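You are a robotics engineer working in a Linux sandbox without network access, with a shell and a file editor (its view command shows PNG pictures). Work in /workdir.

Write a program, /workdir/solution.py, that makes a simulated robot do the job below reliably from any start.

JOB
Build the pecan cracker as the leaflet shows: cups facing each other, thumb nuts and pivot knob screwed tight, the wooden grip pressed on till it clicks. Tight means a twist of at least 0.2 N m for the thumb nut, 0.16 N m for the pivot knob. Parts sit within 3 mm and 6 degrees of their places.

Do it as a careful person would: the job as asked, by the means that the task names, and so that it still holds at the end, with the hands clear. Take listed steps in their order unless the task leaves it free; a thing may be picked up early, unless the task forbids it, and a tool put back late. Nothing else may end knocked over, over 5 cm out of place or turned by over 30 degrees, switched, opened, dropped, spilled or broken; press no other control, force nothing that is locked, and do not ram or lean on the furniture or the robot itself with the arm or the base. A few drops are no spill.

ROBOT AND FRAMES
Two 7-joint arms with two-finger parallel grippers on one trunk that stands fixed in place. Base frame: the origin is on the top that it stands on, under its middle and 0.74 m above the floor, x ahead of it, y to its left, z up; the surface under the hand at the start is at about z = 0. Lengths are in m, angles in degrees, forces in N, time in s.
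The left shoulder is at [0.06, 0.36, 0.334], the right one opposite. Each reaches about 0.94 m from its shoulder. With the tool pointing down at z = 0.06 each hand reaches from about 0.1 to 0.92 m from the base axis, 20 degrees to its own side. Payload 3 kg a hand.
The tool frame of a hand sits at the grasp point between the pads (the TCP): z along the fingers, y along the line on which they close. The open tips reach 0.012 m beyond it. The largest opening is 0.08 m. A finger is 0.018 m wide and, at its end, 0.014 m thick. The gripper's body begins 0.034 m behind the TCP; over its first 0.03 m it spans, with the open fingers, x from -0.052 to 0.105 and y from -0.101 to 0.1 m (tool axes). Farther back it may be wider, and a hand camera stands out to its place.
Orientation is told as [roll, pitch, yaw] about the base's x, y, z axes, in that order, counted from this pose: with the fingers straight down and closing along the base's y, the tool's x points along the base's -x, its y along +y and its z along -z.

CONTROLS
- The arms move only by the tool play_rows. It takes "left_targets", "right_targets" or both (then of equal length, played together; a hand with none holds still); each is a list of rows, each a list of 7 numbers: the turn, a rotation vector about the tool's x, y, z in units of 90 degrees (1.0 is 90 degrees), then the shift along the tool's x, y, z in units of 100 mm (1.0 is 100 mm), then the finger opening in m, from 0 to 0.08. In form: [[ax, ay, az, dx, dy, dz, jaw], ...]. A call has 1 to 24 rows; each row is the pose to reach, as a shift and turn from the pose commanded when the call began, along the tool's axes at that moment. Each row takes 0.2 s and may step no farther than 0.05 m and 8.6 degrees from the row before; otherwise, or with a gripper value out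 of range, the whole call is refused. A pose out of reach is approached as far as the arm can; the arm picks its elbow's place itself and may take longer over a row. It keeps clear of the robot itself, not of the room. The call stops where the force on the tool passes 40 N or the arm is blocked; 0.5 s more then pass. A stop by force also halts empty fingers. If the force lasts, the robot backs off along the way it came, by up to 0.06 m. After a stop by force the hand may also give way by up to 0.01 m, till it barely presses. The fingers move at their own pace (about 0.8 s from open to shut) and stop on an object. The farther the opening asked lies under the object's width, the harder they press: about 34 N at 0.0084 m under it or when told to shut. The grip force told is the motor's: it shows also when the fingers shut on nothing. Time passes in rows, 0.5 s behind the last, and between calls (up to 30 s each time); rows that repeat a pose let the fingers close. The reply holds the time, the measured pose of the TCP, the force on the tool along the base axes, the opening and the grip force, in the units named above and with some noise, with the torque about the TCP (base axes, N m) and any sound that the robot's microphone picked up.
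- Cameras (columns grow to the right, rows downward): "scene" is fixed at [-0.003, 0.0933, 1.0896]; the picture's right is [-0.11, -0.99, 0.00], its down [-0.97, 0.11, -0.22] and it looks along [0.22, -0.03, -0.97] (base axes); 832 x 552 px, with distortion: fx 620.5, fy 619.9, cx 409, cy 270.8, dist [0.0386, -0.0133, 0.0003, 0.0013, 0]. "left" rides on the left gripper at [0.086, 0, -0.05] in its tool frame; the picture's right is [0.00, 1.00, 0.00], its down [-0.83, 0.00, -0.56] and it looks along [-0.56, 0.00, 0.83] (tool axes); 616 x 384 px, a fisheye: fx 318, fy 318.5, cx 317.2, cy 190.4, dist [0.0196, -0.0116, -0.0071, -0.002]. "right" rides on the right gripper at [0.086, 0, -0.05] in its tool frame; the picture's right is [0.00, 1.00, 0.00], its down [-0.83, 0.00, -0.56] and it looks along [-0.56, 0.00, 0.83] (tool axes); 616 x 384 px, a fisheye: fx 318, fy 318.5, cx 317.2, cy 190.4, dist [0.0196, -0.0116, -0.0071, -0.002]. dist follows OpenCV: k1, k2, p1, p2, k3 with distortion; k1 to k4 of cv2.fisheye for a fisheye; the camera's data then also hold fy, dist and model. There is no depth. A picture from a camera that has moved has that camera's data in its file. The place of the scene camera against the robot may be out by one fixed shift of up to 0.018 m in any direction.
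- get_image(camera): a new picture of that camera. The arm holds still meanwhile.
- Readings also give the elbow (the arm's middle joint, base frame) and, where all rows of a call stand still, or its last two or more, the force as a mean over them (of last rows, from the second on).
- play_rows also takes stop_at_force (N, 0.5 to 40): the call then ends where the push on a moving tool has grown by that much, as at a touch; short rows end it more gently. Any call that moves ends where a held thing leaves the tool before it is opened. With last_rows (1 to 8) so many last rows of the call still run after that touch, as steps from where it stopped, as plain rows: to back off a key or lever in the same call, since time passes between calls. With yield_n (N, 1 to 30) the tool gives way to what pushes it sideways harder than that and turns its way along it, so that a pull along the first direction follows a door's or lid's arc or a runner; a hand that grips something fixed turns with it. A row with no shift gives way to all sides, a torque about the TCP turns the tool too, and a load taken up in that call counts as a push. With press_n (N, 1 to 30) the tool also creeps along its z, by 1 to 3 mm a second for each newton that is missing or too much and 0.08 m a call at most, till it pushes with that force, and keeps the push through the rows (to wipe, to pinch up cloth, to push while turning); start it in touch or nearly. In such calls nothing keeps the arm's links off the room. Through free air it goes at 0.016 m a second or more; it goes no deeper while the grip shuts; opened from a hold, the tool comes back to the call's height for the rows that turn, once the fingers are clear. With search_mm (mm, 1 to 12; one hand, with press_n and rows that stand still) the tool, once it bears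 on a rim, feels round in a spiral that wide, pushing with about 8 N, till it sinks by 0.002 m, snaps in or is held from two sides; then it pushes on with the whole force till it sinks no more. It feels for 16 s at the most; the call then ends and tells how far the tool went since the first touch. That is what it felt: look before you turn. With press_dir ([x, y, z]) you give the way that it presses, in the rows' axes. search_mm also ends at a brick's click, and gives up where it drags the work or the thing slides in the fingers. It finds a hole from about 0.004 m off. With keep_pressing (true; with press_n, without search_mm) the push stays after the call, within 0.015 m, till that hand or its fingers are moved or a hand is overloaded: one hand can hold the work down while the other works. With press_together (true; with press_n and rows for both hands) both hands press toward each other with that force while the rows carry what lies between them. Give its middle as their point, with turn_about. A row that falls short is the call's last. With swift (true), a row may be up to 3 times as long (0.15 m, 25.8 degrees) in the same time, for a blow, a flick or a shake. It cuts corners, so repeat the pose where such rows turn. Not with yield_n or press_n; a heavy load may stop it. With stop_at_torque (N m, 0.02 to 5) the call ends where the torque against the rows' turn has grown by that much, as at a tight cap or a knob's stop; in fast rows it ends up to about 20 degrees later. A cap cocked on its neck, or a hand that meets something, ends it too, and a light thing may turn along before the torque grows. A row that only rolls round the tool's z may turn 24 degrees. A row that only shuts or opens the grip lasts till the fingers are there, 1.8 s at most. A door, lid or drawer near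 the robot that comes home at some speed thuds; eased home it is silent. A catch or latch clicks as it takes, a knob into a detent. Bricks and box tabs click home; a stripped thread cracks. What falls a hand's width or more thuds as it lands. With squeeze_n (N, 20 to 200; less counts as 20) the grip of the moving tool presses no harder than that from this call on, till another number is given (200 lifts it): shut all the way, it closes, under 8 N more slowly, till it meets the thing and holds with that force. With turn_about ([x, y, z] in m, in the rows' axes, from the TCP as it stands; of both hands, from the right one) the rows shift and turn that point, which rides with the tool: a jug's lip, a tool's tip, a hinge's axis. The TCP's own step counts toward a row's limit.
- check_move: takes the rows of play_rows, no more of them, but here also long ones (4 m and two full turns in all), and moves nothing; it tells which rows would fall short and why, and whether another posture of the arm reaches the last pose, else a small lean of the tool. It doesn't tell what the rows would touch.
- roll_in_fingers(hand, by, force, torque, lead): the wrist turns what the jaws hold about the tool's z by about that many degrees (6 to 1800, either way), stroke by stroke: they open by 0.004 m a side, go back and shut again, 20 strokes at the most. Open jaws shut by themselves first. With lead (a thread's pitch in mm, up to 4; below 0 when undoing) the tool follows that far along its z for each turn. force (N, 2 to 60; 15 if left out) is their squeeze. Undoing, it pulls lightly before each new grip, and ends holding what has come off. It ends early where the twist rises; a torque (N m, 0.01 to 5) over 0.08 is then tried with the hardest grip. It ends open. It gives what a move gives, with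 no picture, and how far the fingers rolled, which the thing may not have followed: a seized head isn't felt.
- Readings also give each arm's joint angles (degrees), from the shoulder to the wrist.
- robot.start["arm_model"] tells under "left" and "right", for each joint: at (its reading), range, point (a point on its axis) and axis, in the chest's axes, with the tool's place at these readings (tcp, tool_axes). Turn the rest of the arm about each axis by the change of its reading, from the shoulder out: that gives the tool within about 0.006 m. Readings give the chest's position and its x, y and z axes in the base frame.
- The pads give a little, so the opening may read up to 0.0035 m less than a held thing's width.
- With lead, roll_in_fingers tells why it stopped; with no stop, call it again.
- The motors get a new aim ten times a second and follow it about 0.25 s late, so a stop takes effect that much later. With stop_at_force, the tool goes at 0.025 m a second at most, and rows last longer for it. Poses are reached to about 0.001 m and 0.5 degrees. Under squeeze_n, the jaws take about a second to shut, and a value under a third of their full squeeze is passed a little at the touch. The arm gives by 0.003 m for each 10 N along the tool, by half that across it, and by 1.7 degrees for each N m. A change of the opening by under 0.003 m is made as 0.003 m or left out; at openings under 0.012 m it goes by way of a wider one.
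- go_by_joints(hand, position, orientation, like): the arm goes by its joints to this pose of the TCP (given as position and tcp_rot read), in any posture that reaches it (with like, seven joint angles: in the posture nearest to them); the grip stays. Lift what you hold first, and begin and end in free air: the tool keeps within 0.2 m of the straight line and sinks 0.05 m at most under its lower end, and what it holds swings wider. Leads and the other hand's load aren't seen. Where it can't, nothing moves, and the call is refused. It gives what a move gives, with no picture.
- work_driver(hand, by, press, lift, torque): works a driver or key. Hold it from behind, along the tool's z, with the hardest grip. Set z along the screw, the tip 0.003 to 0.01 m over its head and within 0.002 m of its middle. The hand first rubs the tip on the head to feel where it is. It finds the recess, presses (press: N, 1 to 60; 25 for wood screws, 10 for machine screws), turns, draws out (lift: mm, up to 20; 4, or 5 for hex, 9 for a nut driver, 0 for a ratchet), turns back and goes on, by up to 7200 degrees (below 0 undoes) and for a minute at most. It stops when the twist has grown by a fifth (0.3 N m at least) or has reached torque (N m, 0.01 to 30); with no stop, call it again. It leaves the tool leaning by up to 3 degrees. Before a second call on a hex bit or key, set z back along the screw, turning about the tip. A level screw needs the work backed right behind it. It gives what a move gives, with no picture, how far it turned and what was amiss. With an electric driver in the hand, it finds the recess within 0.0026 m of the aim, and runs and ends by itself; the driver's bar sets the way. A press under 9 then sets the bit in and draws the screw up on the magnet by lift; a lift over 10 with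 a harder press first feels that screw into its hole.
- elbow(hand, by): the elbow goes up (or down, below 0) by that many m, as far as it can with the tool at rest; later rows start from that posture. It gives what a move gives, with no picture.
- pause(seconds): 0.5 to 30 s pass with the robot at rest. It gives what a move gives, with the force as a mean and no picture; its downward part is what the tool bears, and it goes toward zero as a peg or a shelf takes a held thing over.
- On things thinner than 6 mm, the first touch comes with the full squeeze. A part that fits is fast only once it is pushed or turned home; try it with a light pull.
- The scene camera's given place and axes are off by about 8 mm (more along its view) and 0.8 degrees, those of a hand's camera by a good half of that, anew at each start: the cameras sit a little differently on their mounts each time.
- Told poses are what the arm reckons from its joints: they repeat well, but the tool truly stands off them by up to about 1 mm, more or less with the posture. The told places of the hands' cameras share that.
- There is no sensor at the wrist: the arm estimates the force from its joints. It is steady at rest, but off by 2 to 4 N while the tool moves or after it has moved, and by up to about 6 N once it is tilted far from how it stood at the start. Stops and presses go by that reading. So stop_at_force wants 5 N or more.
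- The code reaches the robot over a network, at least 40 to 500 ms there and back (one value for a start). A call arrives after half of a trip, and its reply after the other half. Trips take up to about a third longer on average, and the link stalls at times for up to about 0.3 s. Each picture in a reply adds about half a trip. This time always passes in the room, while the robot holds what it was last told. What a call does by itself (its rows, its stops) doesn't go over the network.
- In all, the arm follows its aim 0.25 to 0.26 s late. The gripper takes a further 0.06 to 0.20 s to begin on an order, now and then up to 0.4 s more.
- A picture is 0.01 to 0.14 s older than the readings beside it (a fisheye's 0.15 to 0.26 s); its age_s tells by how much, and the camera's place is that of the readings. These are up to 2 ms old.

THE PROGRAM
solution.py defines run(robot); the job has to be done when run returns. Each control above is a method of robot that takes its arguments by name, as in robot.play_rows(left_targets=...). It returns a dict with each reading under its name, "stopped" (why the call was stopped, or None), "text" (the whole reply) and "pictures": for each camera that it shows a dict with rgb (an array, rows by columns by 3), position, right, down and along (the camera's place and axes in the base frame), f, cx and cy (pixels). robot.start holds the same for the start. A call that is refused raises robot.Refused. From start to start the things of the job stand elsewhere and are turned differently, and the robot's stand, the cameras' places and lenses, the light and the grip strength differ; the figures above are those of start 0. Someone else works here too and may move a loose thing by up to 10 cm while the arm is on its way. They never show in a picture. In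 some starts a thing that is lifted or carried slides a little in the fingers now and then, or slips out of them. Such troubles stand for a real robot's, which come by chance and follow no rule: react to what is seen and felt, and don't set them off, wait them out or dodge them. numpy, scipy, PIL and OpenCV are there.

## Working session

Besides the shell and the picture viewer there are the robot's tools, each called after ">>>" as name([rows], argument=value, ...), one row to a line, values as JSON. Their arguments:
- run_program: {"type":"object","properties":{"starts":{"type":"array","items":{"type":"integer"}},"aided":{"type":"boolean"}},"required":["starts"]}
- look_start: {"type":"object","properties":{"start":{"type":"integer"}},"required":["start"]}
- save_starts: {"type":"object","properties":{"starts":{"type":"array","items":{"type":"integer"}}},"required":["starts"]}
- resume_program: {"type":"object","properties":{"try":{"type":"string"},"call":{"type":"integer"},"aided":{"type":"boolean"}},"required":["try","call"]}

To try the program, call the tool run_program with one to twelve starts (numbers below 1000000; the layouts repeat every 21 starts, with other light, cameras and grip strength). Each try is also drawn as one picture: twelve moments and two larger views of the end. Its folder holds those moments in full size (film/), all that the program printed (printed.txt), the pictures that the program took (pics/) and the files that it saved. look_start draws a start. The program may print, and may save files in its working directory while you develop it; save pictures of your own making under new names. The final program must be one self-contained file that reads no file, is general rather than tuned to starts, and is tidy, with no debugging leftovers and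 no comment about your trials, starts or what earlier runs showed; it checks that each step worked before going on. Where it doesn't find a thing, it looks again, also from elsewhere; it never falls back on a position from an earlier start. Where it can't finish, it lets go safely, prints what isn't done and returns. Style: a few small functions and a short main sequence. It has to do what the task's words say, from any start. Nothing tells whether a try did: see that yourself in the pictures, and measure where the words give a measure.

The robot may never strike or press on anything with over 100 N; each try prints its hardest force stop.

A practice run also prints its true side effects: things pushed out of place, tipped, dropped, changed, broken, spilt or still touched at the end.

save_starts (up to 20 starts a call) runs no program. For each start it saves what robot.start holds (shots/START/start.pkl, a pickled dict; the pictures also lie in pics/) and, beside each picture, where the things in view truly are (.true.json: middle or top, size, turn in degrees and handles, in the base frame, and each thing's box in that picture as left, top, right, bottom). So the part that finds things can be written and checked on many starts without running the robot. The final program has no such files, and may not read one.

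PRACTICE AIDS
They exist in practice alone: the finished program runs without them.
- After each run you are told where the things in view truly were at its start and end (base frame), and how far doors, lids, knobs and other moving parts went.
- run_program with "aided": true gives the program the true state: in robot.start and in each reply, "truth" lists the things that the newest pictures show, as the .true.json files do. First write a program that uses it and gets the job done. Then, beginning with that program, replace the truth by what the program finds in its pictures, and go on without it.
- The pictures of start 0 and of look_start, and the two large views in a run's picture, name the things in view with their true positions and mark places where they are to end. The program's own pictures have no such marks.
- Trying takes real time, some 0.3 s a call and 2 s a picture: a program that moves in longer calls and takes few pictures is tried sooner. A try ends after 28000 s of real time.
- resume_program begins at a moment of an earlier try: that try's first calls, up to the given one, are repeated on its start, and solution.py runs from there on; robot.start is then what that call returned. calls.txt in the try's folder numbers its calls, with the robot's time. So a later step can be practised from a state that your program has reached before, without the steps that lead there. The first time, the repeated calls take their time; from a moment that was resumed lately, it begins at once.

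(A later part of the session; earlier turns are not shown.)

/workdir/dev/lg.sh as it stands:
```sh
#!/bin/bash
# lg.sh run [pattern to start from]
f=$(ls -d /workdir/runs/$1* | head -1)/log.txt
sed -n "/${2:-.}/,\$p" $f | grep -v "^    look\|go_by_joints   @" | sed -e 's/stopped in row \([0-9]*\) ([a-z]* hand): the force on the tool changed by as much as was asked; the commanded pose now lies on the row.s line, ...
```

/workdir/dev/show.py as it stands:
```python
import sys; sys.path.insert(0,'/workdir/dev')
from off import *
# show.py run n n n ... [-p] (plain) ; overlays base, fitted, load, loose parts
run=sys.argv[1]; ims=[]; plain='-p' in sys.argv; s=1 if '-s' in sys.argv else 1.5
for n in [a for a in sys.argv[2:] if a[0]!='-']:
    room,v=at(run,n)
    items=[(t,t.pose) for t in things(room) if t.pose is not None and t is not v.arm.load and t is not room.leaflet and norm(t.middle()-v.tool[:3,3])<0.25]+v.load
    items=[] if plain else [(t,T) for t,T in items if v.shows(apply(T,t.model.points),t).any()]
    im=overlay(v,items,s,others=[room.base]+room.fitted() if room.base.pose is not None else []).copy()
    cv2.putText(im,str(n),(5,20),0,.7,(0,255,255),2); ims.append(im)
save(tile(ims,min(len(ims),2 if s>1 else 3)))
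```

```bash
cd /workdir && sed -i -e 's#| grep -v .\^ File#| sed -e "s/stops so far: [0-9]*, the hardest at [0-9]* N//" &#' dev/lg.sh; grep -n -m1 -B14 -A8 "stops so far" runs/021_start0/log.txt | grep -v "look" | cut -c1-420; echo ......; W=250 N=150 dev/lg.sh 021 'install toggle' | grep -v " fit \| merit"
```

```text
258-   fit base [230] (1.5, 1.5, 0.7) -> 0.63 moved [-0.5  0.7  0. ] [-0.   0.  -0.2]
259-    > 231 328s l play_rows 9x[-0.9  0.2 25.9] {'stop_at_force': 8} @ [395.6 -58.8  85.7] [-0.2, -0.3, 149.8] w32.5 F [2.0, 1.3, 0.5] T -0.07 
260-    > 232 328s l play_rows 1x[-0.   0.5  0.3] {'stop_at_force': 8} @ [394.9 -59.5  85.7] [-0.2, -0.2, 149.8] w32.5 F [1.8, 1.4, 1.1] T -0.09 
261-    > 233 329s l play_rows 1x[ 0.2 -0.4  0.3] {'stop_at_force': 8} @ [395.4 -59.2  85.5] [0.1, -0.7, 149.8] w32.5 F [0.9, 1.7, 0.5] T -0.06 
263-# 235 check_hold left
264-   fit pivot knob [235] (0.15, 0.15, 0.15) -> 0.72 moved [0.1 0.  0.1] [-0. -0.  0.]
265-   fit pivot knob [235] (3, 0.4, 3) -> 0.81 moved [0.2 0.4 0.2] [-0.  -0.1  0. ]
266-   fit base [230, 235] (1.5, 1.5, 0.7) -> 0.62 moved [ 0.1 -0.4  0.1] [-0.   0.  -0.1]
267-    > 236 331s l play_rows 1x[ 0.1 -0.   1.8] {'stop_at_force': 8} @ [395.3 -58.9  83.3] [-0.2, -0.3, 149.3] w32.5 F [0.9, 0.8, -1.1] T -0.05 
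268-    > 237 332s l play_rows 1x[ 0.3  0.2 -0.5] {'stop_at_force': 8} @ [395.3 -59.   83.3] [-0.2, -0.3, 149.8] w32.5 F [-0.4, 0.7, -2.4] T -0.06 
269-    > 238 333s l play_rows 1x[ 0.2  0.1 -0.5] {'stop_at_force': 8} @ [396.2 -59.2  84.2] [-0.2, -0.3, 149.8] w32.5 F [-0.5, 0.3, -2.1] T 0.01 
270-    > 239 334s l play_rows 1x[-0.6  0.4  0.4] {'stop_at_force': 8} @ [395.1 -60.2  84.3] [0.3, -0.1, 149.3] w32.5 F [0.8, 1.1, -0.4] T -0.08 
271-# 239 insert left
272:    > 240 335s l play_rows 8x[ 0.  -0.1 14.3] {'stop_at_force': 8} @ [395.7 -59.7  82.2] [0.3, -0.1, 149.3] w32.2 F [2.1, 1.1, -0.7] T -0.04 stops so far: 1, the hardest at 40 N | stopped in row 3 (left hand): the force on the tool passed its limit at 40 N (the readings are from after the stop); the commanded pose is now the measured one
273-    > 241 346s l play_rows 1x[0. 0. 0.] {'press_n': 8, 'search_mm': 3, 'press_dir': [0.0017453283658984313, -0.005235955856592642, 0.9999847691815926]} @ [395.9 -59.8  80.4] [0.0, -0.1, 149.3] w32.2 F [0.7, 1.8, 0.4] T -0.06 the left tool went since the first touch: [0.0004, 0.0, 0.0001] | stops so far: 1, the hardest at 40 N | stopped in row 1 (left hand): it sank and bears again, or is held from two sides; the 
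274-    > 242 348s l play_rows 6x[ 0.  -0.  10.4] {'stop_at_force': 8} @ [395.9 -59.9  80.4] [0.0, 0.0, 149.3] w32.2 F [1.8, 3.5, -0.8] T 0.04 stops so far: 1, the hardest at 40 N | stopped in row 3 (left hand): the force on the tool changed by as much as was asked; the commanded pose now lies on the row's line, as far along as the tool got
275-sector 40 35 [  48.2   23.4    2.9  129.4   -2.5   27.2 -157.7]
276-    > 243 349s l play_rows 2x[0 0 0] {'press_n': 4} @ [396.  -59.4  80.3] [0.0, 0.2, 114.3] w32.2 F [0.3, 4.7, 6.7] T -0.01 stops so far: 1, the hardest at 40 N
278-TRUE [0.397, -0.06, 0.073] 129.0 0 base [0.355, 0.05, 0.038] -90.0 twist 0.02 [([0.355, 0.035, 0.056], -90.0), ([0.324, -0.06, 0.06], -90.0)]
279-    > 246 352s l play_rows 1x[ 0.  0. -0.]  @ [396.  -59.4  80.2] [0.0, 0.2, 114.2] w39.4 F [0.4, 2.4, -0.2] T -0.01 stops so far: 1, the hardest at 40 N
280-    > 247 354s l play_rows 4x[0 0 0]  @ [396.2 -60.   77.1] [0.2, -0.2, -170.3] w39.4 F [1.2, 0.8, -0.9] T -0.08 stops so far: 1, the hardest at 40 N
......
# 470 install toggle link
 direct_ways toggle link 8 [('r', 0.8, 38), ('r', 0.8, 38), ('l', 1.3, 38)] 0.2s
# 470 pick toggle link
 > 473 688s r 1x[0. 0. 0.] @ [ 513.8 -289. 79. ] [0.0, -0.2, 124.8] w37.7 F [-3.9, 0.3, 0.8] T 0.04 
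 > 476 690s r 3x[-1.5 -0.2 8. ] sf @ [ 513.1 -287.6 71.2] [0.0, -0.2, 124.8] w37.7 F [-1.7, 0.4, 1.3] T -0.06 
 > 477 694s r 15x[ 0.2 0. 57.2] sf @ [ 513.6 -288. 14.2] [-0.1, 0.3, 124.9] w37.7 F [-3.0, -0.3, 1.6] T -0.01 
 > 480 696s r 1x[-0.4 -0.1 -0.2] sf @ [ 513.5 -288.1 14.2] [-0.1, 0.3, 124.9] w37.7 F [-3.0, -0.3, 1.5] T 0.01 
 > 481 697s r 1x[0. 0. 0.] @ [ 513.6 -286.9 14.4] [0.0, 0.3, 124.9] w19.4 F [-2.8, -0.4, 1.2] T -0.14 
 > 484 700s r 4x[ 0.3 0. -65. ] @ [ 512.7 -287.8 79.2] [0.0, 0.3, 124.9] w19.4 F [-2.8, -0.8, 1.4] T -0.4 
# 484 aim right
# 488 check_hold right
 > 489 708s r 9x[-0.4 1. 25.8] sf @ [352.9 -31.2 91.7] [0.0, 0.2, 89.9] w19.4 F [-3.6, 0.0, -1.1] T -0.1 
 > 490 708s r 1x[ 0.5 -0.8 0.2] sf @ [354.3 -31.4 91.3] [0.6, 0.7, 89.9] w19.4 F [-2.2, 1.0, 1.8] T -0.17 
 > 491 709s r 1x[ 0.3 0.6 -0.2] sf @ [353.7 -31.8 91.8] [0.0, 0.2, 89.9] w19.4 F [-3.3, 0.2, 2.4] T -0.04 
# 493 check_hold right
 > 494 712s r 1x[-0.3 -0.1 2.4] sf @ [353.6 -31.8 89.4] [0.0, 0.2, 89.9] w19.4 F [-2.5, 0.5, 1.9] T -0.08 
# 494 insert right
 > 495 714s r 11x[-0.1 -0. 20. ] sf @ [353.9 -31.6 72.1] [0.0, 0.2, 89.9] w19.4 F [-4.1, -0.1, 7.5] T -0.06 
# 495 let_go right
 > 496 717s r 1x[0. 0. 0.] @ [353.9 -31.6 72. ] [0.0, 0.2, 89.9] w27.3 F [-2.7, 1.3, 1.7] T -0.02 
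 > 497 718s r 6x[ 0.2 0. -46. ] @ [353.9 -31.8 115.4] [0.0, 0.2, 89.9] w27.3 F [-2.7, 0.0, 1.5] T -0.09 
 > 498 719s r 1x[-0.2 0. -2.6] @ [353.2 -31.7 117.8] [0.0, 0.2, 89.9] w27.3 F [-2.9, 0.0, 0.1] T -0.36 
 direct_ways grip 2 [('r', 3.4, 46), ('r', 4.5, 37)] 2.7s
# 500 pick grip
!! TROUBLE in pick grip : there is no free way for the arm
# 500 recover grip
 > 501 730s r 3x[ 0.1 0. -22.1] @ [353.5 -31.9 139.9] [-0.1, 0.2, 89.9] w27.3 F [-4.1, -1.5, 0.1] T -0.39 
# 501 seek grip
 sightings grip [('0.66', [25.0, -181.0, 14.0]), ('0.44', [25.0, -176.0, 14.0]), ('0.31', [22.0, -184.0, 14.0]), ('0.28', [25.0, -181.0, 14.0])] 1.3s
 direct_ways grip 0 [] 2.6s
 rough_ways grip 20 [('l', 2.3, 57), ('l', 2.4, 57), ('l', 2.9, 57)] 2.2s
# 504 pick grip
 REFUSED 506 go_by_joints it found no way there; nothing moved
 > 507 751s l 10x[ -62.1 -155.6 67.9] @ [350.1 -57.5 232. ] [0.2, 0.0, -74.8] w59.2 F [0.8, 0.2, -1.4] T -0.03 
 > 508 754s l 10x[ -49. -166.4 74.2] @ [ 202.3 -148. 157.4] [-0.2, 0.1, -93.8] w59.2 F [-0.1, -0.2, -1.1] T 0.06 
 > 509 757s l 10x[ -36.9 -172.2 78.9] @ [ 27.5 -173.7 79.3] [0.0, -0.1, -112.3] w59.2 F [0.8, -0.3, -1.6] T 0.05 
 > 510 758s l 1x[ 0. 0. -0.] @ [ 27.5 -173.7 80. ] [-0.1, -0.2, -112.3] w56.3 F [-0.6, 0.7, -2.7] T -0.05 
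 > 513 761s l 3x[1.7 0.2 9. ] sf @ [ 28.6 -171.7 71.2] [0.0, -0.1, -112.7] w56.3 F [-1.0, 0.9, -0.2] T -0.01 
 > 514 764s l 15x[-0.5 -0.1 57.2] sf @ [ 28.3 -172.8 13.3] [0.0, -0.1, -112.7] w56.3 F [-1.0, 1.7, 1.0] T -0.04 
 > 517 766s l 1x[ 0.4 -0.3 -0.6] sf @ [ 28.5 -171.9 14.6] [0.0, -0.2, -113.2] w56.3 F [-0.2, 1.3, -1.1] T -0.07 
 > 518 767s l 1x[-0.5 0. 0.6] sf @ [ 28. -172.7 13.8] [0.2, 0.4, -113.2] w56.3 F [-0.2, 0.3, 0.3] T 0.02 
 > 519 769s l 1x[-0. 0. 0.] @ [ 28. -172.7 13.7] [0.2, 0.4, -113.2] w38.9 F [0.1, 0.7, 0.8] T -0.03 
 > 522 772s l 4x[ 0.5 0.2 -65. ] @ [ 28.3 -172.3 78.6] [0.2, 0.4, -113.2] w38.9 F [-0.8, 0.3, -2.2] T 0.0 
# 522 set_aside left
 spare_ways left 2 [('l', 0.3, 49), ('l', 0.4, 49)] 6.2s
# 525 check_hold left
 > 526 784s l 2x[-0.1 -0.1 35.1] @ [ 207.2 -157.4 43.8] [0.1, 0.4, -158.5] w38.9 F [-1.1, 0.9, -0.4] T -0.08 
 > 527 788s l 17x[-0.3 -0.3 32.1] sf @ [ 207.4 -157.6 13.8] [0.4, 0.2, -158.1] w38.9 F [-0.3, 2.3, 5.3] T -0.03 
# 527 let_go left
 > 528 789s l 1x[-0. -0. 0.] @ [ 207.4 -157.5 13.8] [0.4, 0.2, -158.1] w49.9 F [0.0, 0.7, -0.5] T -0.05 
 > 529 792s l 9x[ 0.2 0.5 -65. ] @ [ 206.5 -156.6 76.5] [0.4, 0.2, -158.1] w49.9 F [-1.0, 0.3, -0.2] T -0.02 
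 > 530 792s l 1x[ 0.5 1.2 -2.3] @ [ 207.6 -157.9 78.6] [0.4, 0.2, -158.1] w49.9 F [0.8, 0.5, -0.4] T -0.08 
 direct_ways grip 4 [('l', 0.9, 46), ('l', 0.9, 46), ('l', 2.3, 37)] 2.5s
# 530 pick grip
 > 532 800s l 1x[-0. 0. -0.] @ [ 198.2 -155.5 82.5] [0.0, -19.8, -68.4] w46.1 F [-0.6, 0.3, -0.7] T 0.0 
 > 535 802s l 3x[3. 2.9 7.6] sf @ [ 200.9 -154.2 74.2] [-0.2, -20.2, -68.8] w46.1 F [0.4, 0.6, -1.3] T -0.02 
 > 536 806s l 15x[19.6 0.1 53.3] sf @ [ 200.4 -154.6 17.2] [0.5, -20.0, -69.1] w46.1 F [-0.7, 0.6, -1.6] T 0.01 
!! TROUBLE in pick grip : it is not where it was
# 538 recover grip
 > 539 811s l 16x[ -42. 1. -115.3] @ [ 201.7 -153.9 140.2] [0.5, -20.0, -69.0] w46.1 F [-0.9, -0.5, -1.6] T 0.02 
# 539 seek grip
 sightings grip [('0.76', [202.0, -160.0, 14.0]), ('0.35', [204.0, -160.0, 14.0]), ('0.34', [205.0, -160.0, 14.0]), ('0.33', [203.0, -161.0, 14.0])] 1.3s
 direct_ways grip 4 [('l', 3.4, 46), ('l', 4.1, 46), ('l', 5.0, 37)] 2.6s
# 544 pick grip
 > 548 831s l 1x[-0. -0. 0.] @ [ 200.2 -156.4 81.6] [0.0, -10.2, -68.6] w46.1 F [0.8, -0.2, 0.9] T 0.0 
 > 551 834s l 3x[3.2 1.2 7.8] sf @ [ 200.2 -153.5 72.9] [0.2, -9.8, -69.2] w46.1 F [-1.4, -0.2, -0.1] T 0.03 
 > 552 837s l 15x[ 8.8 -0. 55.8] sf @ [ 201. -154.7 16.6] [0.0, -10.1, -69.2] w46.1 F [-0.9, 1.4, -0.5] T 0.0 
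 > 555 839s l 1x[ 0.5 0. -0.2] sf @ [ 201.1 -154. 16.6] [-0.3, -10.0, -68.7] w46.1 F [-0.5, -0.5, -0.7] T -0.03 
 > 556 840s l 1x[ 0. 0. -0.] @ [ 200.9 -154. 16.4] [-0.3, -10.0, -68.8] w26.7 F [-0.1, 0.2, -0.7] T -0.03 
 > 559 843s l 4x[-11.3 -0.3 -64. ] @ [ 200.8 -153.6 82. ] [-0.3, -10.0, -68.8] w26.7 F [0.6, -1.0, -2.1] T -0.12 
# 559 aim left
# 564 check_hold left
 > 565 855s l 10x[-27.9 1.1 4.5] sf @ [247.1 -61.9 99.2] [-0.3, 78.1, -75.1] w26.7 F [2.0, 0.2, 1.9] T -0.22 
# 567 check_hold left
 > 568 858s l 1x[-2.5 0.2 0.6] sf @ [247.1 -61.8 96.2] [-0.3, 78.1, -75.1] w26.7 F [2.4, 0.1, 1.6] T -0.04 
 > 569 858s l 1x[ 0.6 0. -0.1] sf @ [246.9 -61.6 97.4] [-1.2, 77.6, -75.9] w26.7 F [1.8, 1.0, 1.5] T -0.15 
 > 570 859s l 1x[-0.6 0.2 -0.1] sf @ [247.2 -62. 96.1] [1.0, 77.4, -73.8] w26.7 F [1.4, 1.1, 1.8] T -0.18 
 > 571 860s l 1x[ 0.8 -0. 0. ] sf @ [246.8 -62.1 96.9] [-0.3, 78.0, -75.6] w26.7 F [0.7, 2.6, 1.7] T -0.19 
 > 572 864s l 24x[-23.5 0. 5. ] {'stop_at_force': 6} @ [246.8 -61.9 83.5] [-0.4, 78.1, -75.7] w26.7 F [2.3, 0.0, 0.9] T -0.15  | TOUCH
over 4.6582211079080755
TRUE [0.246, -0.059, 0.078] -64.0 2 base [0.355, 0.05, 0.038] -90.0 twist -0.01 [([0.355, 0.035, 0.056], -90.0), ([0.324, -0.06, 0.06], -90.0)]
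 > 575 867s l 11x[-10.3 0. 2.2] {'stop_at_force': 12} @ [246.8 -61.9 82. ] [-1.6, 78.2, -76.9] w26.7 F [1.5, -1.5, -1.3] T -0.26 heard: snap |  | TOUCH
over 3.158221107908074
TRUE [0.246, -0.059, 0.077] -64.0 1 base [0.355, 0.05, 0.038] -90.0 twist -0.14 [([0.355, 0.035, 0.056], -90.0), ([0.324, -0.059, 0.06], -90.0)]
 > 578 871s l 10x[-9.1 0.1 1.9] {'stop_at_force': 20} @ [246.6 -62.8 81.9] [0.2, 78.1, -75.1] w26.7 F [0.7, -0.5, 1.4] T -0.18  | TOUCH
over 3.058221107908071
TRUE [0.247, -0.059, 0.077] -64.0 0 base [0.355, 0.05, 0.038] -90.0 twist -0.20 [([0.355, 0.035, 0.056], -90.0), ([0.325, -0.059, 0.06], -90.0)]
 > 581 875s l 10x[-8.9 0. 1.9] {'stop_at_force': 30} @ [247.6 -62.5 79.7] [1.1, 78.2, -74.2] w27.0 F [-2.6, 0.9, 25.7] T -0.31 
over 0.8582211079080637
TRUE [0.247, -0.06, 0.076] -64.0 0 base [0.355, 0.05, 0.038] -90.0 twist -0.06 [([0.355, 0.035, 0.056], -90.0), ([0.325, -0.059, 0.06], -90.0)]
# 583 let_go left
 > 584 878s l 1x[0. 0. 0.] @ [247.6 -62.3 79.9] [1.0, 77.9, -74.3] w34.8 F [2.3, 0.1, 0.6] T -0.22 
 > 585 880s l 6x[39.1 0.1 -8.4] @ [247.4 -61.9 112.3] [1.0, 77.9, -74.4] w34.8 F [2.0, 1.2, -1.2] T -0.13 
 > 586 881s l 1x[ 7.3 0.1 -2. ] @ [248.5 -61.9 119.9] [0.9, 77.9, -74.4] w34.8 F [1.9, 1.6, -0.9] T -0.11 
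TRUE [0.247, -0.06, 0.077] -64.0 0 base [0.355, 0.05, 0.038] -90.0 twist -0.04 [([0.355, 0.035, 0.056], -90.0), ([0.325, -0.06, 0.06], -90.0)]
# 588 install shell pan
 direct_ways shell pan 0 [] 0.1s
 rough_ways shell pan 64 [('l', 0.3, 68), ('l', 0.4, 68), ('l', 0.6, 68)] 1.1s
# 588 pick shell pan
 > 591 889s l 1x[0. 0. 0.] @ [455. 353.4 78.9] [0.2, 0.1, -9.8] w67.6 F [0.9, -0.5, -0.1] T -0.04 
 > 594 892s l 3x[0.2 0.9 8.6] sf @ [455. 354.1 70.5] [-0.3, 0.0, -9.3] w67.6 F [0.1, 0.0, -0.7] T -0.02 
 > 595 895s l 15x[ 0. 0.6 57.2] sf @ [455.8 354.4 13.2] [0.2, 0.1, -9.3] w67.6 F [-0.8, -0.6, -0.1] T -0.04 
 > 598 898s l 1x[ 0.6 -0.5 0.1] sf @ [454.8 354.3 13.3] [0.2, 0.1, -9.3] w67.6 F [-0.8, -0.1, -0.2] T 0.0 
 > 599 899s l 1x[-0. 0. -0.] @ [454.7 354.2 13.3] [-0.3, -0.3, -9.3] w49.3 F [-0.2, 0.4, 0.4] T -0.03 
 > 602 902s l 4x[ -0.3 -0.2 -65. ] @ [454.8 354.3 78.6] [-0.2, -0.3, -9.3] w49.3 F [0.7, -1.6, -0.7] T -0.04 
# 602 set_aside left
 spare_ways left 0 [] 9.9s
!! TROUBLE in set_aside left : the place is out of reach
!! TROUBLE in install shell pan : the place is out of reach
# 602 recover shell pan
 > 603 914s l 8x[ -0.3 -0.2 -61.4] @ [454.7 354.3 139.7] [-0.2, -0.2, -9.3] w49.3 F [-0.5, -1.3, -1.8] T -0.1 
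# 603 set_aside left
```

```bash
cd /workdir && export OPENBLAS_NUM_THREADS=1; grep -h "limit at 40" runs/01[2-9]*/log.txt runs/020*/log.txt | cut -c1-200; grep -A12 "# 530 pick grip" runs/021_start0/log.txt | grep "fit\|merit"; grep -A3 "insert" runs/017_start0/log.txt | grep "play_rows" | cut -c1-200; python3 dev/show.py 021 534 538 564 588
```

```text
   fit grip [534] (4, 4, 0.5) -> 0.62 moved [2.5 1.6 0.1] [ 0.   0.  -0.9]
   merit grip 0.62
   fit grip [534, 538] (1.5, 1.5, 0.5) -> 0.49 moved [-0.1  0.  -0. ] [ 0.   0.  -0.2]
   merit grip 0.36
    > 103 158s r play_rows 23x[ 0.2 -0.3 45.4] {'stop_at_force': 8} @ [354.  152.7  52.8] [0.2, -0.3, 90.3] w40.0 F [-2.3, 0.1, 3.0] 
    > 104 160s r play_rows 1x[0. 0. 0.]  @ [353.9 152.5  52.9] [0.2, -0.3, 90.3] w48.1 F [-2.5, 0.2, 1.6] 
    > 141 218s r play_rows 12x[ 0.6 -0.2 23.1] {'stop_at_force': 8} @ [354.6   8.1  56.6] [0.6, -1.5, 89.7] w17.7 F [-2.0, 0.7, 0.2] stopped in row 12 (right hand): the force on the tool changed by as
    > 142 218s r play_rows 1x[0. 0. 0.]  @ [354.7   8.2  56.7] [0.5, -1.5, 89.6] w25.8 F [-2.1, 0.2, 2.6] 
    > 184 283s r play_rows 12x[ 0.  -0.  22.8] {'stop_at_force': 8} @ [353.5  37.5  70.2] [0.1, 0.0, -0.3] w29.9 F [-4.7, -1.7, 7.1] 
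    > 185 285s r play_rows 1x[0. 0. 0.]  @ [353.6  37.6  70.2] [0.0, 0.0, -0.3] w37.7 F [-3.0, 0.1, 0.8] 
    > 213 321s r play_rows 7x[ 0.1 -0.1 14. ] {'stop_at_force': 8} @ [353.3 153.6  80. ] [0.4, -0.4, 14.9] w24.9 F [-1.4, 0.8, -0.2] stopped in row 7 (right hand): the force on the tool changed by as 
    > 238 473s r play_rows 8x[ 0.  -0.  14.6] {'stop_at_force': 8} @ [381.8  36.9  86.8] [0.1, 0.0, 0.2] w25.2 F [-3.3, -0.7, 1.9] stopped in row 5 (right hand): the force on the tool changed by as mu
    > 267 633s r play_rows 8x[-0.  -0.1 14.7] {'stop_at_force': 8} @ [325.6  36.9  87.2] [0.2, 0.1, 0.6] w24.6 F [-2.7, 0.6, 3.1] stopped in row 5 (right hand): the force on the tool changed by as muc
    > 297 881s l play_rows 23x[ 0.2 -0.2 44.2] {'stop_at_force': 8} @ [396.9 -60.1  48.8] [0.3, -0.3, -45.1] w26.4 F [0.1, 2.5, 3.8] 
    > 298 883s l play_rows 1x[0. 0. 0.]  @ [397.  -60.2  48.8] [0.3, -0.3, -45.1] w34.5 F [1.2, 1.5, -0.3] 
    > 340 938s l play_rows 12x[-0.1  0.1 23.9] {'stop_at_force': 8} @ [330.1 -59.5  61.2] [-0.2, 0.2, 179.9] w15.7 F [-0.4, 0.7, 1.6] 
    > 341 940s l play_rows 1x[-0.  0.  0.]  @ [330.  -59.4  61.2] [-0.3, 0.2, 179.9] w23.8 F [-0.5, 0.0, -0.6] 
    > 367 975s l play_rows 7x[ 0.  -0.1 13.8] {'stop_at_force': 8} @ [397.6 -59.9  83.6] [0.5, -0.1, -0.2] w32.2 F [-0.7, -0.4, 0.2] stopped in row 3 (left hand): the force on the tool changed by as m
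```

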